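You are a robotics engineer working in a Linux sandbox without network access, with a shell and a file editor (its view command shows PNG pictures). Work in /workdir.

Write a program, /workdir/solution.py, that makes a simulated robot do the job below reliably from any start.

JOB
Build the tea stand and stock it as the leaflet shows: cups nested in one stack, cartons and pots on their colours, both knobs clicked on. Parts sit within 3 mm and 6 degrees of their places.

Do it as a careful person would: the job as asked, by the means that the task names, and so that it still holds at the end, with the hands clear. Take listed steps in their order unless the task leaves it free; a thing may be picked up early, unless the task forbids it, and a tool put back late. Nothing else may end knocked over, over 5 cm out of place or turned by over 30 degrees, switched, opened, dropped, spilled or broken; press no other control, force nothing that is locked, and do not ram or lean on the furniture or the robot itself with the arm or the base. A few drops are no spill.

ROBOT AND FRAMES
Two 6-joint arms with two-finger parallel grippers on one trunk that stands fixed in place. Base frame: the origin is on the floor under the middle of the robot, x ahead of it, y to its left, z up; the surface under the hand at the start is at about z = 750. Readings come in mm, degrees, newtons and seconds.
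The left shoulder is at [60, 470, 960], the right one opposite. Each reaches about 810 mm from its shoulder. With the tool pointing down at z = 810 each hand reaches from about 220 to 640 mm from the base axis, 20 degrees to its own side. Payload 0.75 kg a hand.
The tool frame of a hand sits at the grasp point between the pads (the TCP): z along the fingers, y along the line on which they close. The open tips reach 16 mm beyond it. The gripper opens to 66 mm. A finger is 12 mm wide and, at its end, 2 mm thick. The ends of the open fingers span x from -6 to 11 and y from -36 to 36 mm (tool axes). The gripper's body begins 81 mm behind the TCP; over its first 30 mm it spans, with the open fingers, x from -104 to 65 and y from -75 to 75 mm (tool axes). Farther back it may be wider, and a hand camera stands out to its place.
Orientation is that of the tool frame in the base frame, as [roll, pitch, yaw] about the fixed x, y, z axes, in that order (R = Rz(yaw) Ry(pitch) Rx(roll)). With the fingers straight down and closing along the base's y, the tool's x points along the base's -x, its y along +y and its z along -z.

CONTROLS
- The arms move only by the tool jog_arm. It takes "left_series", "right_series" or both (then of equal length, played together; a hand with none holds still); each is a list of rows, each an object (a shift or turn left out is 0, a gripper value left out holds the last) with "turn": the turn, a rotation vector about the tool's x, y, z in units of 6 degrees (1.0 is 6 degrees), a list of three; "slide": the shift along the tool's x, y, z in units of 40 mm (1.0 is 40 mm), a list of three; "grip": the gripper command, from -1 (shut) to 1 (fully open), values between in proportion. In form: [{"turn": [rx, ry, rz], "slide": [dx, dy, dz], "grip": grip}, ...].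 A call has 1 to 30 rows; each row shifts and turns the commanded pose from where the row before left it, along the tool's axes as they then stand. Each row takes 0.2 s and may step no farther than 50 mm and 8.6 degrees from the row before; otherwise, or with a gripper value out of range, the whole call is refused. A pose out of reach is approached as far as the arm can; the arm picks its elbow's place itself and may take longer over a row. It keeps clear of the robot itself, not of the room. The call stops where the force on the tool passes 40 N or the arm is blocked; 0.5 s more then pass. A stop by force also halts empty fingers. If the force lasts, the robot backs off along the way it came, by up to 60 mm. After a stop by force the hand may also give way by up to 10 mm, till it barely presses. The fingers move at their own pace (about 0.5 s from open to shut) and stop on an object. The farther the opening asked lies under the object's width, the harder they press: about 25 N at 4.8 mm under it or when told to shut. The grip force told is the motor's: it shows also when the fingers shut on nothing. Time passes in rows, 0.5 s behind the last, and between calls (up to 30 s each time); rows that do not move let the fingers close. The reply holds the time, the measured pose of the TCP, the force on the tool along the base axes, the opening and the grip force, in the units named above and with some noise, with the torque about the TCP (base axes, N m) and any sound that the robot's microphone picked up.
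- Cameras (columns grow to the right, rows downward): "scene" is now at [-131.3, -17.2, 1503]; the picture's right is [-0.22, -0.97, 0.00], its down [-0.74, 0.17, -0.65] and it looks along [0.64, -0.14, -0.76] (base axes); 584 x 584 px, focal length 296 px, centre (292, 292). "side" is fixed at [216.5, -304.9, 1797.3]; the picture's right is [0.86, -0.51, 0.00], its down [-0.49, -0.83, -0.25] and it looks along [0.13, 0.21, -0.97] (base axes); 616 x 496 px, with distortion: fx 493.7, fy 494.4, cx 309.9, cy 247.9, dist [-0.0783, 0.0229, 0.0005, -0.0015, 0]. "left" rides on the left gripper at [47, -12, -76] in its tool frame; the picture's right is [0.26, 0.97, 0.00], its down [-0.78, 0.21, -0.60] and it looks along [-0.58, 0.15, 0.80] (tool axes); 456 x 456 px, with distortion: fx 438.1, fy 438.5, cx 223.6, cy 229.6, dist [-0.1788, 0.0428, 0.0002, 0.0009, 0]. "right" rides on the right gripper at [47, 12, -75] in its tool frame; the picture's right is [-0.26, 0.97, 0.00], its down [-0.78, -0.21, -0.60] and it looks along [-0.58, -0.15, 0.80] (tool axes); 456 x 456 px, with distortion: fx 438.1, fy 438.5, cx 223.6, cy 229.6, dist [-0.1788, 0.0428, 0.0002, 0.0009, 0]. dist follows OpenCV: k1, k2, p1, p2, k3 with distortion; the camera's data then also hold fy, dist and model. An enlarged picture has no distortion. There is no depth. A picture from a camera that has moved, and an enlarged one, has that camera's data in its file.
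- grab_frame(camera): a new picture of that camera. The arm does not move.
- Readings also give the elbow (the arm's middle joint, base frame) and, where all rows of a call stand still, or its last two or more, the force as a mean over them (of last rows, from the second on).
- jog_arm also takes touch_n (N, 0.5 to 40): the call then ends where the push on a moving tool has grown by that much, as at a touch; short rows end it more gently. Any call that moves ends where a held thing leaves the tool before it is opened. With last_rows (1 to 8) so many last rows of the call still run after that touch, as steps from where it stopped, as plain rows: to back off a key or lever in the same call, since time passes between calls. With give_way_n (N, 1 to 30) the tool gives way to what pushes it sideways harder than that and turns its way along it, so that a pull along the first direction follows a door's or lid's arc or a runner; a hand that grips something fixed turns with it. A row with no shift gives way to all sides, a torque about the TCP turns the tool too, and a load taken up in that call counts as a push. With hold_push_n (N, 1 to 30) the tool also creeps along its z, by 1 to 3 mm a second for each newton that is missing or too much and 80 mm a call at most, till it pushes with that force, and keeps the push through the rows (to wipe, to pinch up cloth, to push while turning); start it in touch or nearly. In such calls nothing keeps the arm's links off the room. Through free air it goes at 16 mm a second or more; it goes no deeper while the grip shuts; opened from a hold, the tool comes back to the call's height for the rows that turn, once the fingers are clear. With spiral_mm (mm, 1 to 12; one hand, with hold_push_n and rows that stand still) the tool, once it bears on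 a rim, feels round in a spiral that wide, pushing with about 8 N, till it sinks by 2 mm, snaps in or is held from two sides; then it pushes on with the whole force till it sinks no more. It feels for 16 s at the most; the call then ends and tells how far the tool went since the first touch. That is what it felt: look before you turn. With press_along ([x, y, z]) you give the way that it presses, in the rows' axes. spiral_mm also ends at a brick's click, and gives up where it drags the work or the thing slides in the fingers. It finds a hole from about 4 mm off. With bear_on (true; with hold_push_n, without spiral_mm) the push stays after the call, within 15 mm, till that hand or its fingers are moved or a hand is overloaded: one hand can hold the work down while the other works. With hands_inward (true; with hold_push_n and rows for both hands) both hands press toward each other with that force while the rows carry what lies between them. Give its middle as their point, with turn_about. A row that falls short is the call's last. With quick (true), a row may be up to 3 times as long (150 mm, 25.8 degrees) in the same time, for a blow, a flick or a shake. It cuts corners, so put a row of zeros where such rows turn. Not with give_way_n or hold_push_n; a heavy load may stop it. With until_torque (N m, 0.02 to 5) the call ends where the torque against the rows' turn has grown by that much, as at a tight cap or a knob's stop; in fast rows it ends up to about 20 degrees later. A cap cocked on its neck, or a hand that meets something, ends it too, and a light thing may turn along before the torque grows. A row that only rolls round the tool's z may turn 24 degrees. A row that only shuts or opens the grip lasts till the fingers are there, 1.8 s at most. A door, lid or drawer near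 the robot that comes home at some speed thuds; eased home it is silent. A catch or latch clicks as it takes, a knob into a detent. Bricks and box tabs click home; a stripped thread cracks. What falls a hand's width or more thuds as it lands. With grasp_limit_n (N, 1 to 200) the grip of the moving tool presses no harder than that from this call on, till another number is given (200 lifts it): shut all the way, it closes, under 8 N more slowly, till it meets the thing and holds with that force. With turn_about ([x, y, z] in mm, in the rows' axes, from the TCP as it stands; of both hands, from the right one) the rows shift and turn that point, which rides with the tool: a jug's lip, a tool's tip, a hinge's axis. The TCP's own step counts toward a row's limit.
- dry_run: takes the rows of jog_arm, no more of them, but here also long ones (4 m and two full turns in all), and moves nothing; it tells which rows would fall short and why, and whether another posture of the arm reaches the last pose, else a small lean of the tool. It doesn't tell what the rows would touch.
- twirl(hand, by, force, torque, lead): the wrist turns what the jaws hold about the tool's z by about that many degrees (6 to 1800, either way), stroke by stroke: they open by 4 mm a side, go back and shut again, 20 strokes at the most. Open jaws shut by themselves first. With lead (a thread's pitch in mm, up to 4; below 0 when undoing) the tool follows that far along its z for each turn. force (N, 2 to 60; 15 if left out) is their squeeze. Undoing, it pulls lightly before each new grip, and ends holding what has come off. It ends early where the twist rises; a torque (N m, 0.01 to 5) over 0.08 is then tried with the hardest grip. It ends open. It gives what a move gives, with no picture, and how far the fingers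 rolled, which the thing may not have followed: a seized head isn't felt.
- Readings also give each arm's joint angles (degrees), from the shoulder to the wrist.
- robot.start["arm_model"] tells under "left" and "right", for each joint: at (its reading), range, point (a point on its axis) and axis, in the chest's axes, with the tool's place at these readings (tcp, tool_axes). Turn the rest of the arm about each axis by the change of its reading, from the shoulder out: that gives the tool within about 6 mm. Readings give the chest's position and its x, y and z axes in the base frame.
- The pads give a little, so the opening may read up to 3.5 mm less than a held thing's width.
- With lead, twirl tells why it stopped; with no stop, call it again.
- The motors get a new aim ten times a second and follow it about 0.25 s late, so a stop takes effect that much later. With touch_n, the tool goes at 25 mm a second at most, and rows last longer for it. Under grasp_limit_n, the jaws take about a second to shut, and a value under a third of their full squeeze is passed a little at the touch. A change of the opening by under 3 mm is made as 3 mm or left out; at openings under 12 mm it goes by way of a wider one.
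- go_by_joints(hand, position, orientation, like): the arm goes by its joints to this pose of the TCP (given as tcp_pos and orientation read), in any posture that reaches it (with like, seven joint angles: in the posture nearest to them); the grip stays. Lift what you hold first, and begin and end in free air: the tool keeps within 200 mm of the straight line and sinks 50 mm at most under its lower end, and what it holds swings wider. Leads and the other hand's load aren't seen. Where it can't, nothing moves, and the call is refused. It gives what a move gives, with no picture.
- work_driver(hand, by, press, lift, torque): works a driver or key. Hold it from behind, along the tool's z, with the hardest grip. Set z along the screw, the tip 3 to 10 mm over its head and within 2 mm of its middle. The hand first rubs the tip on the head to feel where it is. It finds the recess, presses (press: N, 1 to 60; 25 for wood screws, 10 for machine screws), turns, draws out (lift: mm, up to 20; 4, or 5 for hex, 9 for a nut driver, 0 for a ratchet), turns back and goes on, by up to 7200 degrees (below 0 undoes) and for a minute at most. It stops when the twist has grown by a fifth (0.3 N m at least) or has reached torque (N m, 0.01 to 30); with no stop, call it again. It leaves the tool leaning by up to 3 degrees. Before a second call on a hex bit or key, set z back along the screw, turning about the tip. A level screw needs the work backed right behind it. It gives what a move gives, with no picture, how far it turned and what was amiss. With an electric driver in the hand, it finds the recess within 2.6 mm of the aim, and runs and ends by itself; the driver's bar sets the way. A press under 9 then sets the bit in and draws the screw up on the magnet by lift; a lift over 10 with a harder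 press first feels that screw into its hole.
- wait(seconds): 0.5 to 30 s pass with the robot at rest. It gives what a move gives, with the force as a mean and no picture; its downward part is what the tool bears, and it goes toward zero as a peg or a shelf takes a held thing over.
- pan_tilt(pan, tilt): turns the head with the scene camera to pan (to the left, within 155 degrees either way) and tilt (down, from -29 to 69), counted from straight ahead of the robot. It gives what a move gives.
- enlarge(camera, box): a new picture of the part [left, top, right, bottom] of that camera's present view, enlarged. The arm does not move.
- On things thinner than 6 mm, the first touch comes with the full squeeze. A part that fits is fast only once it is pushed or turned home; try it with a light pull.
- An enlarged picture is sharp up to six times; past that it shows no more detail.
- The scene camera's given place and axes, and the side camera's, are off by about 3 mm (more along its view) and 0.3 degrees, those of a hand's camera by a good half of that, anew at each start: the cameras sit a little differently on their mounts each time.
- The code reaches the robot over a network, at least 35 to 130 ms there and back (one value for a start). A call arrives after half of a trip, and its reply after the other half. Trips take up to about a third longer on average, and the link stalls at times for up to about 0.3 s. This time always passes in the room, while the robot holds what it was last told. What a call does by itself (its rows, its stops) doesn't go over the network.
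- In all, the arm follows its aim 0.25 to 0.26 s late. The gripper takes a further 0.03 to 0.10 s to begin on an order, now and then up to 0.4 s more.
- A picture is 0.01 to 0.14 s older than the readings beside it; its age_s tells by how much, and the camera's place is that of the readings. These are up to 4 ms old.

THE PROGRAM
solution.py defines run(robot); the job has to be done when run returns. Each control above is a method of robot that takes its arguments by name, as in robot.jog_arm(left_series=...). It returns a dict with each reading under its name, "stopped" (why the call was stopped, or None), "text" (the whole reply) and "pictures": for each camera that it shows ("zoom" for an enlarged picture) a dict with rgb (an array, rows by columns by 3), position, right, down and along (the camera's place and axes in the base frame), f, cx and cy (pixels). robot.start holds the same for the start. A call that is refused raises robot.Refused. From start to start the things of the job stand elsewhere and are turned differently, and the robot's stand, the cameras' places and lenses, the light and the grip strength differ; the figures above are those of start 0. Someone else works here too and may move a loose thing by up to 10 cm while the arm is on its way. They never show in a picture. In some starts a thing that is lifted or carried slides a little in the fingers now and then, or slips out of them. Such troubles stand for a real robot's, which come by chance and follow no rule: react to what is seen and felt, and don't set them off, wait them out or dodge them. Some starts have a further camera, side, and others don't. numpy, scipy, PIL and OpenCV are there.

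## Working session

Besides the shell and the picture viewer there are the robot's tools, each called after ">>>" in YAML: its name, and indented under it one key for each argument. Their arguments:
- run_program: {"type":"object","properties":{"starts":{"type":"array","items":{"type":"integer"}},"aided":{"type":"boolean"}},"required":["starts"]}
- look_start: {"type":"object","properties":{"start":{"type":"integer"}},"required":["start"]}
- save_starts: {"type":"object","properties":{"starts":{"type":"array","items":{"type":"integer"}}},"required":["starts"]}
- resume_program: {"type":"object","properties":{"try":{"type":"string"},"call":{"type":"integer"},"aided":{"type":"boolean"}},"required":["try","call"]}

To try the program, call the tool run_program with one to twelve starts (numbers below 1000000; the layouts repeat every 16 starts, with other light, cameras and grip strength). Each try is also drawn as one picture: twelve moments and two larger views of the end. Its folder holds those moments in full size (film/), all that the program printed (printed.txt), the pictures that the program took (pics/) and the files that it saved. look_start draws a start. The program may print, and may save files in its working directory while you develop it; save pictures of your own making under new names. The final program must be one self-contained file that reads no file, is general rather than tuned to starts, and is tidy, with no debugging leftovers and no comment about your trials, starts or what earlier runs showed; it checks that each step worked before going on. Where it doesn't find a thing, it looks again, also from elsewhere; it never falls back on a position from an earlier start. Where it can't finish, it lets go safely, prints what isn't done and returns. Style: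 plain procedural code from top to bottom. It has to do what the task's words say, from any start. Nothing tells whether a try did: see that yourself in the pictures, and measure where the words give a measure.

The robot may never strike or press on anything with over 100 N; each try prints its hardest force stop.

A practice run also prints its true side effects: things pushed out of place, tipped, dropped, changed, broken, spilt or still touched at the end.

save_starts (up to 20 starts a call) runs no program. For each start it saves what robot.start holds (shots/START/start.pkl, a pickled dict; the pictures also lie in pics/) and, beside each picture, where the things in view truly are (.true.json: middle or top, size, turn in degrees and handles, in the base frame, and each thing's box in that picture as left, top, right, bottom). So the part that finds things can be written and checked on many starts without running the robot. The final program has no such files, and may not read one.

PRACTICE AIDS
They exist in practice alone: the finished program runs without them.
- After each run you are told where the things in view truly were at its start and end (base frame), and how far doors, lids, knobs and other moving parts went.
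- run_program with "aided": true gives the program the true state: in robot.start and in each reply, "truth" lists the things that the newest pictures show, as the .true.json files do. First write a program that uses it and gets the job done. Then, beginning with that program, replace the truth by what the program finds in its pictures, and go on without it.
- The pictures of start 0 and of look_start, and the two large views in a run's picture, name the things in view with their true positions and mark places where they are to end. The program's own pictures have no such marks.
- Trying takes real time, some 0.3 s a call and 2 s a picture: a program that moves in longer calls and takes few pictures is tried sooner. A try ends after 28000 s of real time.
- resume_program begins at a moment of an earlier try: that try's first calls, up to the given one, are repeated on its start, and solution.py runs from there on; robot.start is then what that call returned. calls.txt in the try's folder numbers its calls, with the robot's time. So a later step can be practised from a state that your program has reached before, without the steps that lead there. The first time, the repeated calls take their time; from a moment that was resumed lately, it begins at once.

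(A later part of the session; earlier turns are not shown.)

View /workdir/tmp/a.jpg

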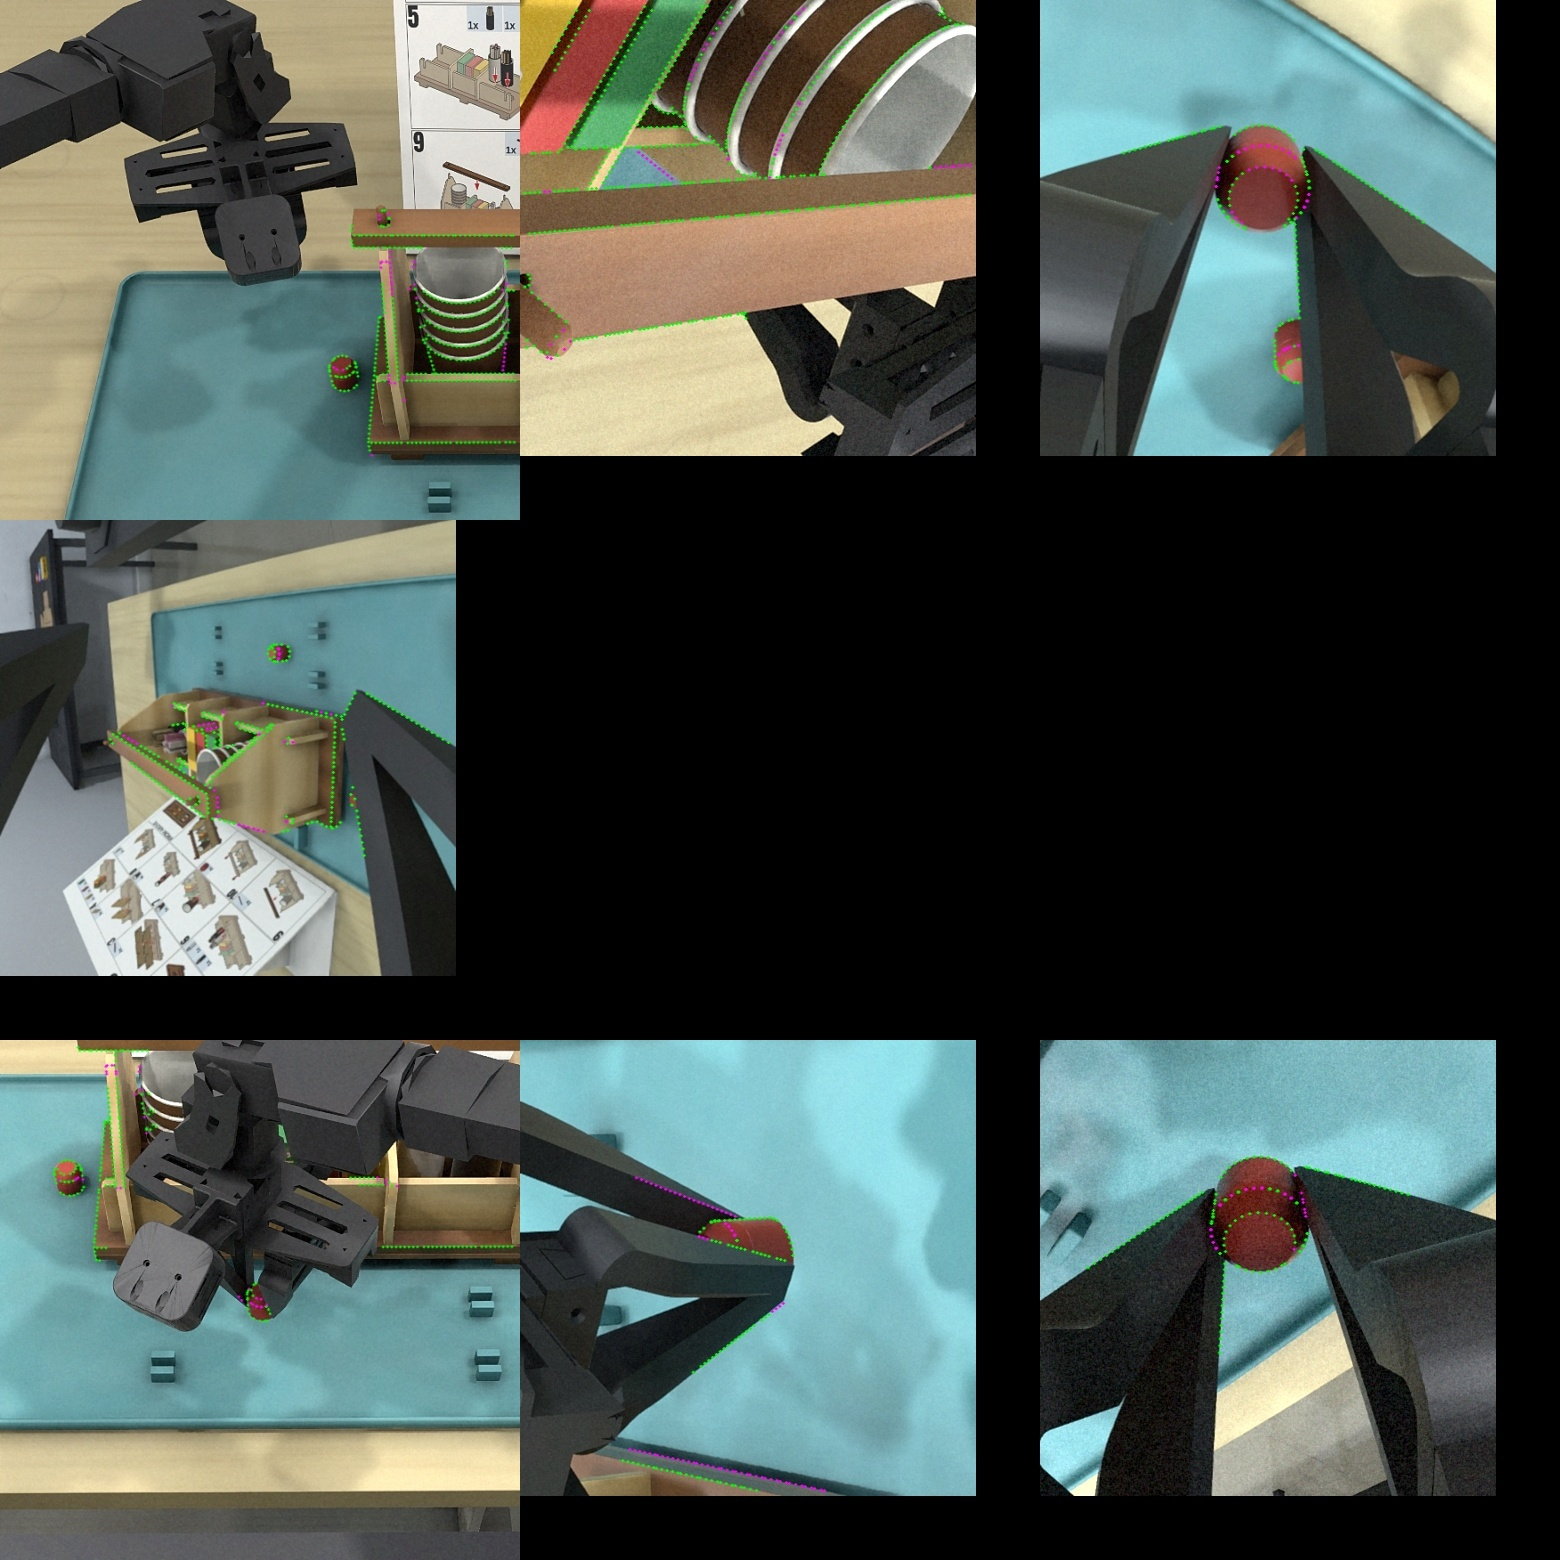

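```bash
cd /workdir; ls; wc -l src/*.py; cat build.sh; cat tmp/fn.sh; cat tmp/sum.sh; ls runs | tail -15
```

```text
build.sh
dev.py
mont.py
pics
runs
shots
solution.py
src
src_old1
src_old2
start0
tmp
    40 src/00_head.py
   217 src/10_geometry.py
   116 src/20_parts.py
   317 src/30_vision.py
   139 src/40_arm.py
   132 src/45_path.py
   246 src/50_look.py
   146 src/60_plan.py
   308 src/70_handle.py
   169 src/80_job.py
    58 src/base0.py
    40 src/e1.py
    17 src/e10.py
    20 src/e11.py
    39 src/e12.py
    19 src/e13.py
    33 src/e14.py
    14 src/e15.py
    23 src/e16.py
    47 src/e2.py
    29 src/e3.py
    15 src/e4.py
    37 src/e5.py
    21 src/e6.py
    31 src/e7.py
    19 src/e8.py
    24 src/e9.py
   113 src/wrap.py
  2429 total
#!/bin/bash
# usage: build.sh experiment [run tag]
cd /workdir
cat src/[0-9]*.py src/wrap.py src/$1.py > solution.py
if [ -n "$2" ]; then echo "RESUME=('$2','$3')" >> solution.py; grep "CHECKPOINT $3" runs/$2/log.txt; fi
python -m pyflakes solution.py 2>/dev/null | head; python -c "import ast;ast.parse(open('solution.py').read())"
show () 
{ 
    awk -v a=$2 -v b=$3 '{n=substr($1,2)+0; if(n>=a&&n<=b)print}' runs/$1/log.txt | sed -e 's/ t[0-9]* c[0-9]*\]/]/' -e 's/  */ /g' -e 's/\[ /[/g' -e 's/jog //' | cut -c1-${4:-170}
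}
looks() { # run from to -> tmp/a.jpg with the overlays of the looks in these calls (at most 4, evenly)
python - "$@" <<'PY'
import cv2,numpy as np,re,sys
run,a,b=sys.argv[1],int(sys.argv[2]),int(sys.argv[3]); n=int(sys.argv[4]) if len(sys.argv)>4 else 3
L=open('/workdir/runs/%s/log.txt'%run).read()
ks={int(c):int(k) for c,k in re.findall(r'\[(\d+) t\d+ c\d+\] look (\d+)',L) if a<=int(c)<=b}
cs=list(ks); cs=[cs[i] for i in sorted(set(np.linspace(0,len(cs)-1,n).round().astype(int)))]
print([(c,ks[c]) for c in cs])
a=[cv2.imread('/workdir/runs/%s/v%03d.jpg'%(run,ks[c])) for c in cs]; w=max(i.shape[1] for i in a)
cv2.imwrite('/workdir/tmp/a.jpg',np.vstack([cv2.copyMakeBorder(i,0,0,0,w-i.shape[1],0) for i in a]))
PY
}
brief() { show $1 $2 $3 ${4:-170} | grep -vE '^\[[0-9]+\] [lr] [0-9]+ d '; }
#!/bin/bash
# usage: sum.sh runprefix pattern
for d in /workdir/runs/$1*; do echo "== $(basename $d)"; grep -E "${2:-PLAN|PARK|SITS|ENTER|ERR|SEARCH|SOUND|TRAVEL|SLIDE|RUB|SEEK|PRESS}" $d/log.txt | sed -e 's/ t[0-9]* c[0-9]*\]/]/' -e 's/  */ /g' -e 's/\[ /[/g' | cut -c1-${3:-130} | awk '/ENTER|RUB/{n++; if(n>6){k++; next}} !/ENTER|RUB/{if(k)print "  ..."k" more"; n=0;k=0} {print}'; done
032_start6
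033_start0
033_start13
034_start0
035_start0
036_start17
036_start18
036_start19
036_start20
036_start23
036_start24
036_start25
036_start26
036_start28
036_start31
```

```bash
cd /workdir; cat src/00_head.py src/10_geometry.py src/20_parts.py
```

```text
"""Builds the tea stand of the leaflet and stocks it."""
import itertools

import cv2
import numpy as np
from numpy.linalg import norm
from scipy.spatial import ConvexHull

EDGE_STEP = 1.5          # mm between the points that stand for an edge
ROUND_EDGE = 500         # edges numbered from here on are outlines of round faces
DARK = 6.0               # added to pixel values before their logarithm is taken
SHADE = 0.65             # the share of a change in brightness that is put down to light and shade
CELL = 4                 # pixels along the side of a cell in the search for things
UP = np.array([0.0, 0.0, 1.0])
SAG = 3.0                # mm that the tool hangs below its aim
TOOL_PLAY = np.array([0.35, 0.35, 0.35, 0.1, 0.1, 0.1])       # what the arm's model leaves unexplained
LOW_JOINTS = np.array([-160, -85, 19, -165, 14, -166])
HIGH_JOINTS = np.array([160, 78, 150, 165, 120, 166])
RELIEF_CORNER, RELIEF_PITCH, RELIEF_CELLS = np.array([100.0, -800.0]), 1.5, (600, 1068)
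MARGINS = np.array([1.5, 4.5, 9.0, 18.0])
SAFE_HEIGHT = 25.0       # mm that the hand and its load keep above all things on their way
PAD = np.array([2.5, 0.0, 8.0])                        # the middle of the pads' ends, in the tool's axes
HOVER = 26.0             # mm above the first touch from which the hand comes down
RELEASE = 10.0           # mm by which the fingers open to let go
SLACK_UP, SLACK_DOWN = -7.0, 5.5       # mm that the tool stays above its aim after rising and after sinking
FRICTION = np.array([0, 1.0, 0.85, 0, 0.25, 0])       # degrees that a joint's aim turns back before the joint follows
AGILITY = np.array([0.002, 0.1, 0.002, 1, 1, 1])      # how readily each joint takes on a fine correction
PECKS = ((0, 0), (0, 0), (0, 0.7), (0.7, -0.4), (-0.7, -0.4), (0, 0), (0, -1.1), (1.1, 0.6), (-1.1, 0.6), (0, 0))
STIFFNESS = np.array([80, 80, 80, 10, 10, 10])       # N m for each radian by which a joint is off its aim
SQUEEZE = {"cup": 3}     # N, for things that give in a full grip
CUP_WIDTH = 57.6         # mm of opening below which a cup turns oval
EDGE_PLAY = {"black": 0.5, "white": 0.2, "cup": 0.25, "knob": 0.2, "green": 0.2, "red": 0.2, "yellow": 0.2}     # mm; else 0.1
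SURVEY_LOOKS = (((250, -120, 400), (80, 0, 20)), ((100, -260, 350), (40, -70, 20)), ((330, -60, 420), (260, -30, 0)))

STATE = {"covariance": np.zeros((0, 0)), "snaps": 0}     # also the robot, its last reply and the scene camera
FRAMES = []                                  # every pose that is estimated
ARMS = {}
THINGS = {}


# ---------------------------------------------------------------- poses (4 x 4 matrices; mm and degrees)

def pose(position=(0, 0, 0), rotation=None):
    T = np.eye(4)
    T[:3, 3] = position
    if rotation is not None:
        T[:3, :3] = rotation
    return T


def turn(vector):
    """Rotation matrix of a rotation vector."""
    return cv2.Rodrigues(np.radians(np.asarray(vector, float)))[0]


def turn_vector(R):
    sine = np.array([R[2, 1] - R[1, 2], R[0, 2] - R[2, 0], R[1, 0] - R[0, 1]]) / 2
    size, cosine = norm(sine), (np.trace(R) - 1) / 2
    if size < 1e-4:
        return np.degrees(sine if cosine > 0 else cv2.Rodrigues(np.ascontiguousarray(R))[0].ravel())
    return np.degrees(sine / size * np.arctan2(size, cosine))


def step(change):
    """Pose of six numbers: a shift and a rotation vector."""
    return pose(change[:3], turn(change[3:]))


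def difference(A, B):
    """The six numbers that lead from pose A to pose B, in A's axes."""
    D = inverse(A) @ B
    return np.r_[D[:3, 3], turn_vector(D[:3, :3])]


def inverse(T):
    return pose(-T[:3, :3].T @ T[:3, 3], T[:3, :3].T)


def apply(T, points):
    return np.asarray(points, float) @ T[:3, :3].T + T[:3, 3]


def flat(x, y, z, yaw=0.0):
    return pose((x, y, z), turn((0, 0, yaw)))


def shifted(T, by):
    return pose(T[:3, 3] + by, T[:3, :3])


def unit(v):
    v = np.asarray(v, float)
    return v / np.maximum(norm(v, axis=-1, keepdims=True), 1e-12)


def yaw_of(T):
    return np.degrees(np.arctan2(T[1, 0], T[0, 0]))


def tilt_of(T):
    return np.degrees(np.arccos(np.clip(T[2, 2], -1, 1)))


def nearest_rotation(axes):
    u, _, v = np.linalg.svd(np.array(axes, float).T)
    return u @ v


def tool_pose(position, along, x_toward):
    z = unit(along)
    x = unit(np.asarray(x_toward, float) - z * np.dot(x_toward, z))
    return pose(position, np.c_[x, np.cross(z, x), z])


# ---------------------------------------------------------------- convex solids, from which all shapes are made

def hull(corners, colour=None, lines=(), holes=()):
    """A convex solid. One without a colour only hides what is behind it."""
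    corners = np.asarray(corners, float)
    planes = np.unique(np.round(ConvexHull(corners).equations, 5), axis=0)
    return dict(normals=planes[:, :3], offsets=-planes[:, 3], cone=None, corners=corners,
                colour=colour, shading=0.38, lines=list(lines), rings=[], holes=list(holes))


def prism(outline, y0, y1, colour=None, holes=()):
    """A convex outline in x and z, drawn out along y."""
    front, back = ([(x, y, z) for x, z in outline] for y in (y0, y1))
    lines = list(zip(front, back)) + [(side[i - 1], side[i]) for side in (front, back) for i in range(len(side))]
    return hull(front + back, colour, lines, holes)


def block(x, y, z, colour=None, holes=()):
    return prism([(x[0], z[0]), (x[1], z[0]), (x[1], z[1]), (x[0], z[1])], y[0], y[1], colour, holes)


def drum(x, y, z, radii, colour=None, holes=(), shading=0.38):
    """An upright cylinder or cone, with one radius for each of its two heights."""
    slope = (radii[1] - radii[0]) / (z[1] - z[0])
    corners = [(x + r * np.cos(a), y + r * np.sin(a), h) for r, h in zip(radii, z) for a in np.arange(12) * np.pi / 6]
    return dict(normals=np.array([[0, 0, -1.0], [0, 0, 1.0]]), offsets=np.array([-z[0], z[1]], float),
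                cone=(x, y, radii[0] - slope * z[0], slope), corners=np.array(corners), colour=colour, shading=shading,
                lines=[], rings=[(x, y, h, r) for h, r in zip(z, radii)], holes=list(holes))


def shape(solids):
    """Several solids as one body, with points along all their edges."""
    points, tangents, edges = [np.zeros((0, 3))], [np.zeros((0, 3))], [np.zeros(0, int)]
    for piece in [p for s in solids for p in [s] + s["holes"] if p["colour"] is not None]:
        for a, b in piece["lines"]:
            span = np.subtract(b, a)
            count = int(norm(span) / EDGE_STEP)
            if count > 1:
                points.append(a + np.outer((np.arange(count) + 0.5) / count, span))
                tangents.append(np.tile(unit(span), (count, 1)))
                edges.append(np.full(count, len(edges)))
        for x, y, z, r in piece["rings"]:
            a = np.linspace(0, 2 * np.pi, 4 * int(np.pi * r / EDGE_STEP / 2), endpoint=False)
            points.append(np.c_[x + r * np.cos(a), y + r * np.sin(a), z + 0 * a])
            tangents.append(np.c_[-np.sin(a), np.cos(a), 0 * a])
            edges.append(np.full(len(a), len(edges)))
    corners = np.vstack([s["corners"] for s in solids])
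    low, high = corners.min(0), corners.max(0)
    return dict(solids=solids, points=np.vstack(points), tangents=np.vstack(tangents), edges=np.concatenate(edges),
                corners=corners, low=low, high=high, middle=(low + high) / 2, radius=norm(high - low) / 2 + 2, stretch=np.ones(3))


def crossing(solid, origin, rays):
    """Where rays enter and leave a convex solid, and by which faces (-1: the round one)."""
    rate = solid["normals"] @ rays.T
    rate[rate == 0] = 1e-12
    t = (solid["offsets"] - solid["normals"] @ origin)[:, None] / rate
    entering, leaving = np.where(rate < 0, t, -np.inf), np.where(rate > 0, t, np.inf)
    face_in, face_out = entering.argmax(0), leaving.argmin(0)
    t_in, t_out = entering.max(0), leaving.min(0)
    if solid["cone"]:
        x, y, radius, slope = solid["cone"]
        start = np.array([origin[0] - x, origin[1] - y, radius + slope * origin[2]])
        way, sign = rays * (1, 1, slope), np.array([1, 1, -1])
        a, b, c = way ** 2 @ sign + 1e-12, way @ (start * sign), start ** 2 @ sign
        root = np.sqrt(np.maximum(b * b - a * c, 0))
        first, second = (-b - root) / a, (-b + root) / a
        first = np.where((a < 0) & (way[:, 2] < 0), -np.inf, np.where(b * b < a * c, np.inf, first))
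        second = np.where((a < 0) & (way[:, 2] > 0), np.inf, second)
        face_in, face_out = np.where(first > t_in, -1, face_in), np.where(second < t_out, -1, face_out)
        t_in, t_out = np.maximum(t_in, first), np.minimum(t_out, second)
    return t_in, t_out, face_in, face_out


def face_normals(solid, faces, points):
    normals = solid["normals"][faces]
    if solid["cone"]:
        x, y, _, slope = solid["cone"]
        around = unit(np.c_[unit(points[:, :2] - (x, y)), np.full(len(points), -slope)])
        normals = np.where(faces[:, None] < 0, around, normals)
    return normals


def cast(bodies, origin, rays):
    """Distance, body and expected log colour that each unit ray meets. Bodies are (shape, pose) pairs."""
    depth, owner = np.full(len(rays), 1e5), np.full(len(rays), -1)
    colour = np.full((len(rays), 3), np.nan)
    for index, (body, T) in enumerate(bodies):
        centre = apply(T, body["middle"]) - origin
        near = np.flatnonzero(centre @ centre - (rays @ centre) ** 2 < body["radius"] ** 2)
        if not len(near):
            continue
        start, ways = (v @ T[:3, :3] / body["stretch"] for v in (origin - T[:3, 3], rays[near]))
        for solid in body["solids"]:
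            t, t_out, face, _ = crossing(solid, start, ways)
            hit = np.flatnonzero((t < t_out) & (t > 0) & (t < depth[near]))
            if not len(hit):
                continue
            t, t_out, way = t[hit], t_out[hit], ways[hit]
            normal = face_normals(solid, face[hit], start + t[:, None] * way)
            paint = np.tile(np.array(solid["colour"] or (np.nan,) * 3, float), (len(hit), 1))
            for hole in solid["holes"]:
                h_in, h_out, _, h_face = crossing(hole, start, way)
                inside = np.flatnonzero((h_in < t + 0.02) & (t < h_out))
                if len(inside):
                    t[inside] = h_out[inside]
                    normal[inside] = -face_normals(hole, h_face[inside], start + t[inside, None] * way[inside])
                    paint[inside] = hole["colour"] or np.nan
            seen = (t < t_out - 0.02) & (t < depth[near[hit]])
            where = near[hit[seen]]
            depth[where], owner[where] = t[seen], index
            colour[where] = np.log(paint[seen] * (1 + solid["shading"] * (normal[seen] @ T[2, :3] - 1))[:, None] + DARK)
    return depth, owner, colour


def distance_to(body, T, points):
    """How far the points are from a body, at least; below zero inside. Holes count as filled."""
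    local = (points - T[:3, 3]) @ T[:3, :3]
    best = np.full(len(points), np.inf)
    for solid in body["solids"]:
        beyond = (solid["normals"] @ local.T - solid["offsets"][:, None]).max(0)
        if solid["cone"]:
            x, y, radius, slope = solid["cone"]
            beyond = np.maximum(beyond, np.hypot(local[:, 0] - x, local[:, 1] - y) - radius - slope * local[:, 2])
        best = np.minimum(best, beyond)
    return best



def skin(body, pitch=6.0):
    """Points all over the surface of a body, by which it is tested against others."""
    if "skin" not in body:
        points = []
        for solid in body["solids"]:
            for a, b, c in solid["corners"][ConvexHull(solid["corners"]).simplices]:
                count = int(max(norm(b - a), norm(c - a), norm(c - b)) / (0.6 * pitch)) + 1
                u, v = np.array(np.triu_indices(count + 1)) / count
                points.append(a + np.outer(u, b - a) + np.outer(1 - v, c - a))
        points = np.vstack(points)
        first = np.unique(np.round(points / pitch), axis=0, return_index=True)[1]
        body["skin"] = np.vstack([body["corners"], points[first]])
    return body["skin"]

# ---------------------------------------------------------------- the kit (origin at the foot, x along the long side)

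WALNUT, BIRCH, TEAL, OAK = (74, 51, 35), (106, 90, 58), (38, 59, 60), (101, 93, 69)
GROOVE, RECESS, CUP_BROWN, CUP_WHITE, FINGER_GREY = (32, 20, 12), (53, 37, 26), (54, 38, 23), (135, 135, 128), (17, 17, 18)
PAINT = {"green": (37, 82, 47), "red": (98, 38, 33), "yellow": (127, 105, 29), "white": (120, 122, 120), "black": (22, 25, 27)}
TRAY_Z, TABLE_Z = 755.0, 750.0
DECK, GROOVE_DEPTH, RECESS_DEPTH = 26.0, 8.0, 8.0
WALL_Y, DIVIDER_X, PANEL_X, CUP_X = 42.0, 45.0, 135.0, -90.0
CUP_PITCH = 13.3
CARTONS, POTS, PLATES = ("green", "red", "yellow"), ("white", "black"), ("divider", "panel")
POCKET_X = {"green": -27.0, "red": 0.0, "yellow": 27.0, "white": 69.6, "black": 110.6}


def base_shape():
    floor = DECK - RECESS_DEPTH
    holes = [block((-150.5, 150.5), (y - 3.25, y + 3.25), (DECK - GROOVE_DEPTH, DECK), GROOVE) for y in (-WALL_Y, WALL_Y)]
    holes.append(drum(CUP_X, 0, (floor, DECK), (24.75, 24.75), RECESS))
    marks = []
    for colour, x in POCKET_X.items():
        if colour in POTS:
            holes.append(drum(x, 0, (floor, DECK), (17.75, 17.75), RECESS))
        else:
            holes.append(block((x - 11.75, x + 11.75), (-28.75, 28.75), (floor, DECK), RECESS))
        radius = 12 if colour in POTS else 9
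        marks.append(drum(x, 0, (floor, floor + 0.3), (radius, radius), PAINT[colour]))
    return shape([block((-160, 160), (-60, 60), (12, DECK), WALNUT, holes), block((-158, 158), (-56, 56), (0, 12))] + marks)


def wall_shape():
    ends = [-150] + [x + side * 3.3 for x in (-PANEL_X, -DIVIDER_X, DIVIDER_X, PANEL_X) for side in (-1, 1)] + [150]
    teeth = [prism([(a, 36), (b, 36), (b, 54), (b - 2, 56), (a + 2, 56), (a, 54)], -3, 3, BIRCH)
             for a, b in zip(ends[::2], ends[1::2])]
    return shape([block((-150, 150), (-3, 3), (0, 36), BIRCH)] + teeth)


def cross_plate(half_outline, more=()):
    """A plate with two slots from below, which straddle the long walls."""
    outline = half_outline + [(-x, z) for x, z in half_outline[::-1]]
    ends = [-58, -WALL_Y - 3.3, -WALL_Y + 3.3, WALL_Y - 3.3, WALL_Y + 3.3, 58]
    legs = [prism([(a + 1.5, 0), (b - 1.5, 0), (b, 1.5), (b, 24.5), (a, 24.5), (a, 1.5)], -3, 3, BIRCH)
            for a, b in zip(ends[::2], ends[1::2])]
    return shape([prism([(-58, 24.5), (58, 24.5)] + outline, -3, 3, BIRCH)] + legs + list(more))


def tray_shape():
    """The tray with its holders, the table and the leaflet, seen from where the base lies when it is delivered."""
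    solids = [block((-368, 368), (-185, 125), (-5, 0), TEAL), block((-650, 650), (-215, 520), (-30, -5), OAK)]
    solids += [block((x - 8, x + 8), (y - 8.5, y + 8.5), (0, 10)) for x in (-110, 110) for y in (-93, -146)]
    solids += [block((x - 9.5, x + 9.5), (21, 81), (0, 12)) for x in (205, 245, 285, 325)]
    solids += [block((x - 4, x + 4), (88, 118), (0, 16)) for x in (-90, 90)]
    solids += [block((x - 4, x + 4), (-190, 130), (-5, 5)) for x in (-368, 368)]
    solids += [block((-372, 372), (y - 4, y + 4), (-5, 5)) for y in (-186, 126)]
    solids.append(hull([(x, y, z) for x in (-245, 195) for y, z in ((195, -5), (400, -5), (335, 265))]))
    for solid in solids:
        solid["lines"] = []
    return shape(solids)


SHAPES = {
    "base": base_shape(),
    "wall": wall_shape(),
    "tray": tray_shape(),
    "divider": cross_plate([(58, 60), (52, 66)]),
    "panel": cross_plate([(58, 60), (20, 131), (14, 135)], [drum(0, 0, (135, 157), (3, 3), WALNUT)]),
    "rail": shape([block((-155, 155), (-12, 12), (0, 10), WALNUT,
                         [drum(x, 0, (0, 10), (4, 4), GROOVE) for x in (-PANEL_X, PANEL_X)])]),
    "cup": shape([drum(0, 0, (0, 60), (22.5, 29.6), CUP_BROWN, [drum(0, 0, (4, 60), (22.5, 28.9))]),
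                  drum(0, 0, (60, 61.8), (30.7, 30.7), CUP_WHITE, [drum(0, 0, (60, 61.8), (28.9, 28.9))], shading=0)]),
    "knob": shape([drum(0, 0, (0, 15.5), (9.9, 9.9), PAINT["red"]), drum(0, 0, (15.5, 20), (9.9, 7), PAINT["red"])]),
}
for name in CARTONS:
    SHAPES[name] = shape([block((-28, 28), (-11, 11), (0, 78), PAINT[name])])
for name in POTS:
    radius = 16.6 if name == "black" else 17       # the black one mirrors its surroundings along its outline
    SHAPES[name] = shape([drum(0, 0, (0, 70), (radius, radius), PAINT[name], [drum(0, 0, (3, 70), (15.3, 15.3))]),
                          drum(0, 0, (70, 100), (13.5, 16))])
for name, body in SHAPES.items():
    body["round"] = name in ("cup", "knob") + POTS
    body["height"] = 70 if name in POTS else body["high"][2]
    body["colours"] = [solid["colour"] for solid in body["solids"] if solid["colour"]]
SHAPES["black"]["colours"] += [(22, 33, 33), (62, 50, 32)]       # the tray mirrored in it, and its stirrers

# Each part by name, with its kind and, if it comes in a holder, its place on the tray.
PARTS = [("base", "base", None), ("near wall", "wall", flat(0, -145.7, 0)), ("far wall", "wall", flat(0, -92.8, 0)),
         ("first divider", "divider", flat(205.5, 51.1, 0, 90)), ("second divider", "divider", flat(245.5, 51.1, 0, 90)),
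         ("first panel", "panel", flat(285.5, 51.1, 0, 90)), ("second panel", "panel", flat(325.5, 51.1, 0, 90)),
         ("rail", "rail", flat(0, 103, 16))]
PARTS += [(colour + " carton", colour, None) for colour in CARTONS]
PARTS += [("cup %d" % number, "cup", None) for number in range(1, 6)]
PARTS += [(colour + " pot", colour, None) for colour in POTS]
PARTS += [("knob %d" % number, "knob", None) for number in (1, 2)]


def finger_shape(side):
    """A finger, from its inner face at the tip. Only the edges that the hand's camera sees are marked."""
    def section(z, x, y):
        return [(a, side * b, z) for a in x for b in y]

    tip, waist = section(15.27, (-1.67, 8.08), (0, 2.5)), section(-20.7, (-14.47, 15.42), (3.53, 17.68))
    lines = [(tip[0], waist[0]), (tip[3], waist[3]), (tip[0], tip[2])]
    return shape([hull(tip + waist, FINGER_GREY, lines),
                  hull(waist + section(-60, (-28, 29), (5, 30)) + section(-75, (-20, 20), (5, 28)))])


def palm_shape(side):
    """The gripper behind its fingers, with the cameras on it and the wrist."""
    rail = [(x, y, z) for z in (-72, -103) for sx in (-1, 1) for sy in (-1, 1) for x, y in ((33 * sx, 45 * sy), (20 * sx, 76 * sy))]
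    return shape([hull(rail), block((33, 68), sorted((-side * 2, -side * 22)), (-100, -74)),
                  block((-107, -33), (-26, 26), (-140, -92)), block((-33, 33), (-33, 33), (-225, -103))])


FINGER_SHAPES = [finger_shape(side) for side in (1, -1)]
FOREARM = shape([block((-25, 25), (-48, 48), (-70, 22)), block((-26, 26), (-30, 30), (-320, -70))])
UPPER_ARM = shape([block((-70, 35), (-55, 55), (-40, 330))])
```

```bash
cd /workdir; cat src/30_vision.py
```

```text
# ---------------------------------------------------------------- cameras

def project(picture, X):
    """Pixels of points that are given in the camera's axes."""
    x, y = X[:, 0] / X[:, 2], X[:, 1] / X[:, 2]
    if "dist" in picture:
        k1, k2, p1, p2, k3 = picture["dist"]
        r2 = np.minimum(x * x + y * y, 1.5)
        gain = 1 + r2 * (k1 + r2 * (k2 + r2 * k3))
        x, y = x * gain + 2 * p1 * x * y + p2 * (r2 + 2 * x * x), y * gain + p1 * (r2 + 2 * y * y) + 2 * p2 * x * y
    return np.c_[picture["f"] * x + picture["cx"], picture.get("fy", picture["f"]) * y + picture["cy"]]


def sight(picture, pixels):
    """Unit rays through pixels, in the camera's axes."""
    focal = np.array([picture["f"], picture.get("fy", picture["f"])])
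    rays = np.c_[(pixels - (picture["cx"], picture["cy"])) / focal, np.ones(len(pixels))]
    for _ in range(6 if "dist" in picture else 0):
        rays[:, :2] += (pixels - project(picture, rays)) / focal
    return unit(rays)


def stated_pose(picture):
    return pose(picture["position"], nearest_rotation([picture["right"], picture["down"], picture["along"]]))


def in_picture(picture, pixels, border=0):
    height, width = picture["rgb"].shape[:2]
    return np.all((pixels > border) & (pixels < (width - border, height - border)), axis=-1)


def read_pixels(image, pixels):
    where = np.ascontiguousarray(pixels - 0.5, np.float32)
    return cv2.remap(image, where, None, cv2.INTER_LINEAR, borderMode=cv2.BORDER_REPLICATE)


# ---------------------------------------------------------------- what is believed about poses
# A frame is a dict with a pose "T", given in the frame that it rides "on" or in the world. All estimated frames
# share one covariance, in which each has a slot of six numbers. A thing is a frame with a "shape".

def frame(T, on=None, sigmas=None, **more):
    f = dict(T=np.array(T, float), on=on, slot=None, **more)
    if sigmas is not None:
        size = len(STATE["covariance"])
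        STATE["covariance"] = np.pad(STATE["covariance"], (0, 6))
        f.update(slot=np.arange(size, size + 6), gear=np.eye(6), total=np.zeros(6))
        FRAMES.append(f)
        loosen(f, sigmas)
    return f


def loosen(f, sigmas, keep=1.0):
    """Adds doubt to a frame's pose, keeping the given share of its former error."""
    covariance, slot = STATE["covariance"], f["slot"]
    covariance[slot] *= keep
    covariance[:, slot] *= keep
    covariance[slot, slot] += np.square(sigmas)


def put(f, T, on, sigmas):
    """Starts a frame anew at a pose in the world."""
    f.update(T=inverse(where(on)) @ T, on=on)
    loosen(f, sigmas, keep=0)


def where(f):
    return np.eye(4) if f is None else where(f["on"]) @ f["T"]


def carriers(f):
    """The estimated frames whose poses move this one, by their slots."""
    found = {} if f["on"] is None else carriers(f["on"])
    return found if f["slot"] is None else {**found, f["slot"][0]: f}


def nudge(change):
    for f in FRAMES:
        f["T"] = f["T"] @ step(f["gear"] @ change[f["slot"]])
        f["total"] = f["total"] + change[f["slot"]]


def remember():
    return STATE["covariance"].copy(), [dict(f) for f in FRAMES]


def restore(memory):
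    STATE["covariance"] = memory[0].copy()
    for f, saved in zip(FRAMES, memory[1]):
        f.update(saved)


def motion(f, against, P):
    """How points of a frame move against another, in world axes, with the slots that matter."""
    mine, others = carriers(f), carriers(against)
    slots, columns = [], []
    for key in sorted(set(mine) ^ set(others)):
        carrier, sign = (mine[key], 1) if key in mine else (others[key], -1)
        F = where(carrier)
        spin = np.radians(np.cross(F[:3, :3].T[None], (P - F[:3, 3])[:, None])).transpose(0, 2, 1)
        columns.append(sign * np.concatenate([np.broadcast_to(F[:3, :3], spin.shape), spin], axis=2) @ carrier["gear"])
        slots.append(carrier["slot"])
    return np.concatenate(columns, axis=2), np.concatenate(slots)


def doubt_of(thing, against):
    """The standard error of a thing's corners against another frame."""
    J, slots = motion(thing, against, apply(where(thing), [thing["shape"]["low"], thing["shape"]["high"]]))
    return np.sqrt(np.einsum("nij,jk,nik->", J, STATE["covariance"][np.ix_(slots, slots)], J) / 2)


# ---------------------------------------------------------------- fitting shapes to the edges in pictures
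# A view is a picture with the "frame" of its camera and the bodies of the "robot" at that time.
# A group holds the edge points of one thing in one view.

def outline_points(body, eye):
    """Edge points of a body, with the lines along which its round faces turn away from the eye."""
    points, tangents, edges = [body["points"]], [body["tangents"]], [body["edges"]]
    eye = eye / body["stretch"]
    for solid in body["solids"]:
        if solid["cone"] and solid["colour"] is not None:
            x, y, radius, slope = solid["cone"]
            z = np.arange(-solid["offsets"][0] + 1, solid["offsets"][1] - 0.9, EDGE_STEP)
            cosine = (radius + slope * eye[2]) / max(np.hypot(eye[0] - x, eye[1] - y), 1e-6)
            for side in (-1, 1) if abs(cosine) < 0.95 and len(z) else ():
                a = np.arctan2(eye[1] - y, eye[0] - x) + side * np.arccos(cosine)
                points.append(np.c_[x + (radius + slope * z) * np.cos(a), y + (radius + slope * z) * np.sin(a), z])
                tangents.append(np.tile(unit([slope * np.cos(a), slope * np.sin(a), 1]), (len(z), 1)))
                edges.append(np.full(len(z), ROUND_EDGE + len(edges)))
    return np.vstack(points) * body["stretch"], np.vstack(tangents) * body["stretch"], np.concatenate(edges)


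def known_things():
    return [t for t in THINGS.values() if t["known"]]


def expected_edges(view, things, spacing=5.0):
    """For each thing, the edge points that this view should show, and the change of colour across each."""
    C, bodies = where(view["frame"]), known_things() + view["robot"]
    found = []
    for thing in things:
        M = inverse(C) @ where(thing)
        points, tangents, edges = outline_points(thing["shape"], inverse(M)[:3, 3])
        X = apply(M, points)
        X[:, 2] = np.maximum(X[:, 2], 1e-3)
        pixels = project(view, X)
        along = project(view, X + 0.1 * tangents @ M[:3, :3].T) - pixels
        pitch = norm(along, axis=1) * 10 * EDGE_STEP
        run = np.floor(np.cumsum(np.minimum(pitch / spacing, 1)))
        keep = in_picture(view, pixels, 5) & (X[:, 2] > 15) & (np.diff(run, prepend=0) > 0)
        keep &= pitch > 0.25 * EDGE_STEP * view["f"] / X[:, 2]
        if keep.any():
            found.append(dict(view=view, thing=thing, points=points[keep], edges=edges[keep], pixels=pixels[keep],
                              across=unit(along[keep])[:, ::-1] * (1, -1), range=norm(X[keep], axis=1)))
    if not found:
        return []
    pixels, across, reach, edges = (np.concatenate([g[key] for g in found]) for key in ("pixels", "across", "range", "edges"))
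    aside = np.maximum(0.4, 0.15 * view["f"] / reach)[:, None] * across
    probes = np.vstack([pixels + k * aside + k * (2.2 * across if abs(k) > 1 else 0) / 2 for k in (-1, 1, -2, 2)])
    depth, owner, colour = cast([(b["shape"], where(b)) for b in bodies], C[:3, 3], sight(view, probes) @ C[:3, :3].T)
    depth, owner, colour = depth.reshape(4, -1), owner.reshape(4, -1), colour.reshape(4, -1, 3)
    index = np.concatenate([np.full(len(g["points"]), [b is g["thing"] for b in bodies].index(True)) for g in found])
    slack = 1.0 + 3 * norm(aside, axis=1) * reach / view["f"]
    slack = np.where(edges >= ROUND_EDGE, slack + 6, slack)
    real = ((owner[:2] == index) & (abs(depth[:2] - reach) < slack)).any(0) & (depth[:2] > reach - slack - 5).all(0)
    change = colour[1] - colour[0]
    with np.errstate(invalid="ignore"):
        size = norm(change, axis=1)
        real &= (size > 0.25) & (norm(colour[2] - colour[0], axis=1) + norm(colour[3] - colour[1], axis=1) < 0.6 * size)
    start = 0
    for group in found:
        part = slice(start, start + len(group["points"]))
        start = part.stop
        group["change"] = change[part] - SHADE * change[part].mean(1, keepdims=True)
        for key in ("points", "edges", "pixels", "across", "range", "change"):
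            group[key] = group[key][real[part]]
    return [g for g in found if len(g["points"])]


def locate(group):
    """Sets the pixels of a group's points, and returns how they move with the numbers in its slots."""
    view = group["view"]
    C = where(view["frame"])
    P = apply(where(group["thing"]), group["points"])
    X = (P - C[:3, 3]) @ C[:3, :3]
    group["pixels"] = project(view, X)
    slope = np.stack([project(view, X + 0.01 * axis) - group["pixels"] for axis in C[:3, :3]], axis=2) * 100
    J, group["slots"] = motion(group["thing"], view["frame"], P)
    return slope @ J


def side_by_side(groups, blocks):
    """One matrix of the groups' blocks, with a column for each slot that any of them has."""
    slots = np.unique(np.concatenate([g["slots"] for g in groups]))
    rows = [np.zeros(block.shape[:-1] + slots.shape) for block in blocks]
    for row, group, block in zip(rows, groups, blocks):
        row[..., np.searchsorted(slots, group["slots"])] = block
    return np.concatenate(rows), slots


def edge_strength(group, pixels, reach, width=1.0):
    """The picture's change of colour of the expected kind, at whole steps of width pixels across each edge point."""
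    view, across = group["view"], group["across"]
    if width not in view.setdefault("smooth", {}):
        view["smooth"][width] = cv2.GaussianBlur(view["rgb"].astype(np.float32), (0, 0), 0.7 * width)
    line = pixels[:, None] + width * np.arange(-reach - 1, reach + 2)[None, :, None] * across[:, None]
    along = (across[:, ::-1] * (1, -1))[:, None]
    profile = sum(read_pixels(view["smooth"][width], line + k * along) for k in (-1.5, 0, 1.5)) / 3
    weights = unit(group["change"]) / (profile.mean(1) + DARK)
    return np.einsum("nsc,nc->ns", profile[:, 2:] - profile[:, :-2], weights) / 2


def find_edges(group, pixels, reach, doubt):
    """For each edge point, how far across it the picture's edge lies, and how clear that edge is (0 to 1)."""
    strength = edge_strength(group, pixels, reach + 1)
    middle, offsets = strength[:, 1:-1], np.arange(-reach, reach + 1)
    peak = (middle >= strength[:, :-2]) & (middle > strength[:, 2:])
    clear = np.clip(middle / (0.03 + 0.08 * norm(group["change"], axis=1))[:, None], 0, 1.5) * peak
    best = (clear * np.exp(-0.5 * (offsets / doubt) ** 2)).argmax(1)
    rows = np.arange(len(best))
    before, at, after = (strength[rows, best + k] for k in range(3))
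    fine = np.clip((before - after) / np.minimum(2 * (before - 2 * at + after), -1e-9), -0.5, 0.5)
    return offsets[best] + fine, np.clip((clear[rows, best] - 0.3) / 0.6, 0, 1)


def refine(groups, prior, drift, schedule):
    """Robust least squares on the edges. The drift is the change since the prior. Returns the new covariance."""
    for doubt in schedule:
        blocks, weights, scales = [], [], []
        for group in groups:
            blocks.append(np.einsum("ni,nij->nj", group["across"], locate(group)))
            miss, clear = find_edges(group, group["pixels"], int(2 * doubt + 1), doubt)
            blur = np.hypot(0.3, group["thing"]["play"] * group["view"]["f"] / group["range"])
            crowd = np.bincount(group["edges"])[group["edges"]]
            group.update(miss=miss, good=(clear > 0.3) & (abs(miss) < 0.5 + 2 * blur))
            weights.append(clear / blur ** 2 / (1 + crowd / 5))
            scales.append(np.hypot(0.5 * doubt, blur))
        J, slots = side_by_side(groups, blocks)
        miss, weight, scale = (np.concatenate(a) for a in ([g["miss"] for g in groups], weights, scales))
        stiffness = np.linalg.inv(prior[np.ix_(slots, slots)])
        change = np.zeros(len(slots))
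        for _ in range(4):
            w = weight / (1 + ((miss - J @ change) / scale) ** 2) ** 2
            H = (J.T * w) @ J + stiffness
            change = np.linalg.solve(H, J.T @ (w * miss) - stiffness @ drift[slots])
        gain = prior[:, slots] @ stiffness
        total = gain @ (drift[slots] + change)
        nudge(total - drift)
        drift[:] = total
    covariance = prior - gain @ (prior[slots] - np.linalg.solve(H, gain.T))
    return (covariance + covariance.T) / 2


def search(groups, covariance, drift, rounds=4, count=480):
    """Moves the frames to where the edges agree best, among poses drawn from the covariance, if these differ much."""
    some = slice(None, None, max(1, sum(len(g["points"]) for g in groups) // 260))
    J, slots = side_by_side(groups, [locate(g)[some] for g in groups])
    root = np.linalg.cholesky(covariance[np.ix_(slots, slots)] + 1e-9 * np.eye(len(slots)))
    J = J @ root
    sizes, axes = np.linalg.eigh(np.einsum("nij,nik->jk", J, J) / len(J))
    sizes, axes = np.sqrt(np.maximum(sizes[-6:], 1e-9)), axes[:, -6:]
    if norm(sizes) < 1.5:
        return False
    J = np.split(J @ axes, np.cumsum([len(g["points"][some]) for g in groups])[:-1])
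    random = np.random.default_rng(0)
    leaders, jitter = np.zeros((1, 6)), np.ones(6)
    for width in np.geomspace(np.clip(norm(sizes) / 4, 1.5, 7), 1.2, rounds):
        trials = np.repeat(leaders, count // len(leaders), axis=0)
        trials = np.vstack([leaders, trials + random.normal(size=trials.shape) * jitter])
        score = -0.004 * sum(len(slope) for slope in J) * (trials ** 2).sum(1)
        for group, slope in zip(groups, J):
            moved = group["pixels"][some] + np.einsum("nij,hj->hni", slope, trials)
            gradient = read_pixels(gradients(group["view"], width), moved)
            wanted = (group["across"][some, :, None] * unit(group["change"][some])[:, None]).reshape(-1, 6)
            wanted = wanted / (0.08 + 0.15 * norm(group["change"][some], axis=1, keepdims=True))
            score += np.tanh(np.einsum("hnc,nc->hn", gradient, wanted.astype(np.float32))).sum(1)
        leaders = trials[np.argsort(-score)[:8]]
        jitter = np.minimum(0.6, 0.6 * width / sizes)
    change = covariance[:, slots] @ np.linalg.solve(root.T, axes @ leaders[0])
    nudge(change)
    drift += change
    return True


def gradients(view, width):
    width = round(width * 2) / 2
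    if width not in view.setdefault("gradients", {}):
        smooth = cv2.GaussianBlur(np.log(view["rgb"].astype(np.float32) + DARK), (0, 0), width)
        view["gradients"][width] = np.dstack([cv2.Sobel(smooth, -1, *d, scale=width / 8) for d in ((1, 0), (0, 1))])
    return view["gradients"][width]


def fit(views, things):
    """Corrects all frames so that the things' edges lie on the pictures' edges. Well known things come first."""
    prior = covariance = STATE["covariance"]
    drift = np.zeros(len(prior))
    groups = [g for view in views for g in expected_edges(view, things)]
    steady = [t for t in things if t is THINGS["tray"] or t["slot"] is not None and doubt_of(t, THINGS["tray"]) < 2.5]
    stages = [[g for g in groups if g["view"] is view and any(g["thing"] is t for t in steady)] for view in views]
    stages += [[g for g in groups if g["thing"] is thing] for thing in things if not any(thing is t for t in steady)]
    done = []
    for stage in stages:
        done += stage
        if stage and (search(stage, covariance, drift) or len(done) == len(stage)):
            covariance = refine(done, prior, drift, (2.5, 1.5))
    groups = [g for view in views for g in expected_edges(view, things)]
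    if groups:
        STATE["covariance"] = refine(groups, prior, drift, (2.0, 1.3, 1.0, 0.8))
    return groups


def agreement(groups, thing=None, view=None):
    """The share of expected edge points that were found, and their number."""
    good = [g["good"] for g in groups if (thing is None or g["thing"] is thing) and (view is None or g["view"] is view)]
    good = np.concatenate(good + [np.zeros(0, bool)])
    return good.sum() / max(len(good), 1), int(good.sum())
```

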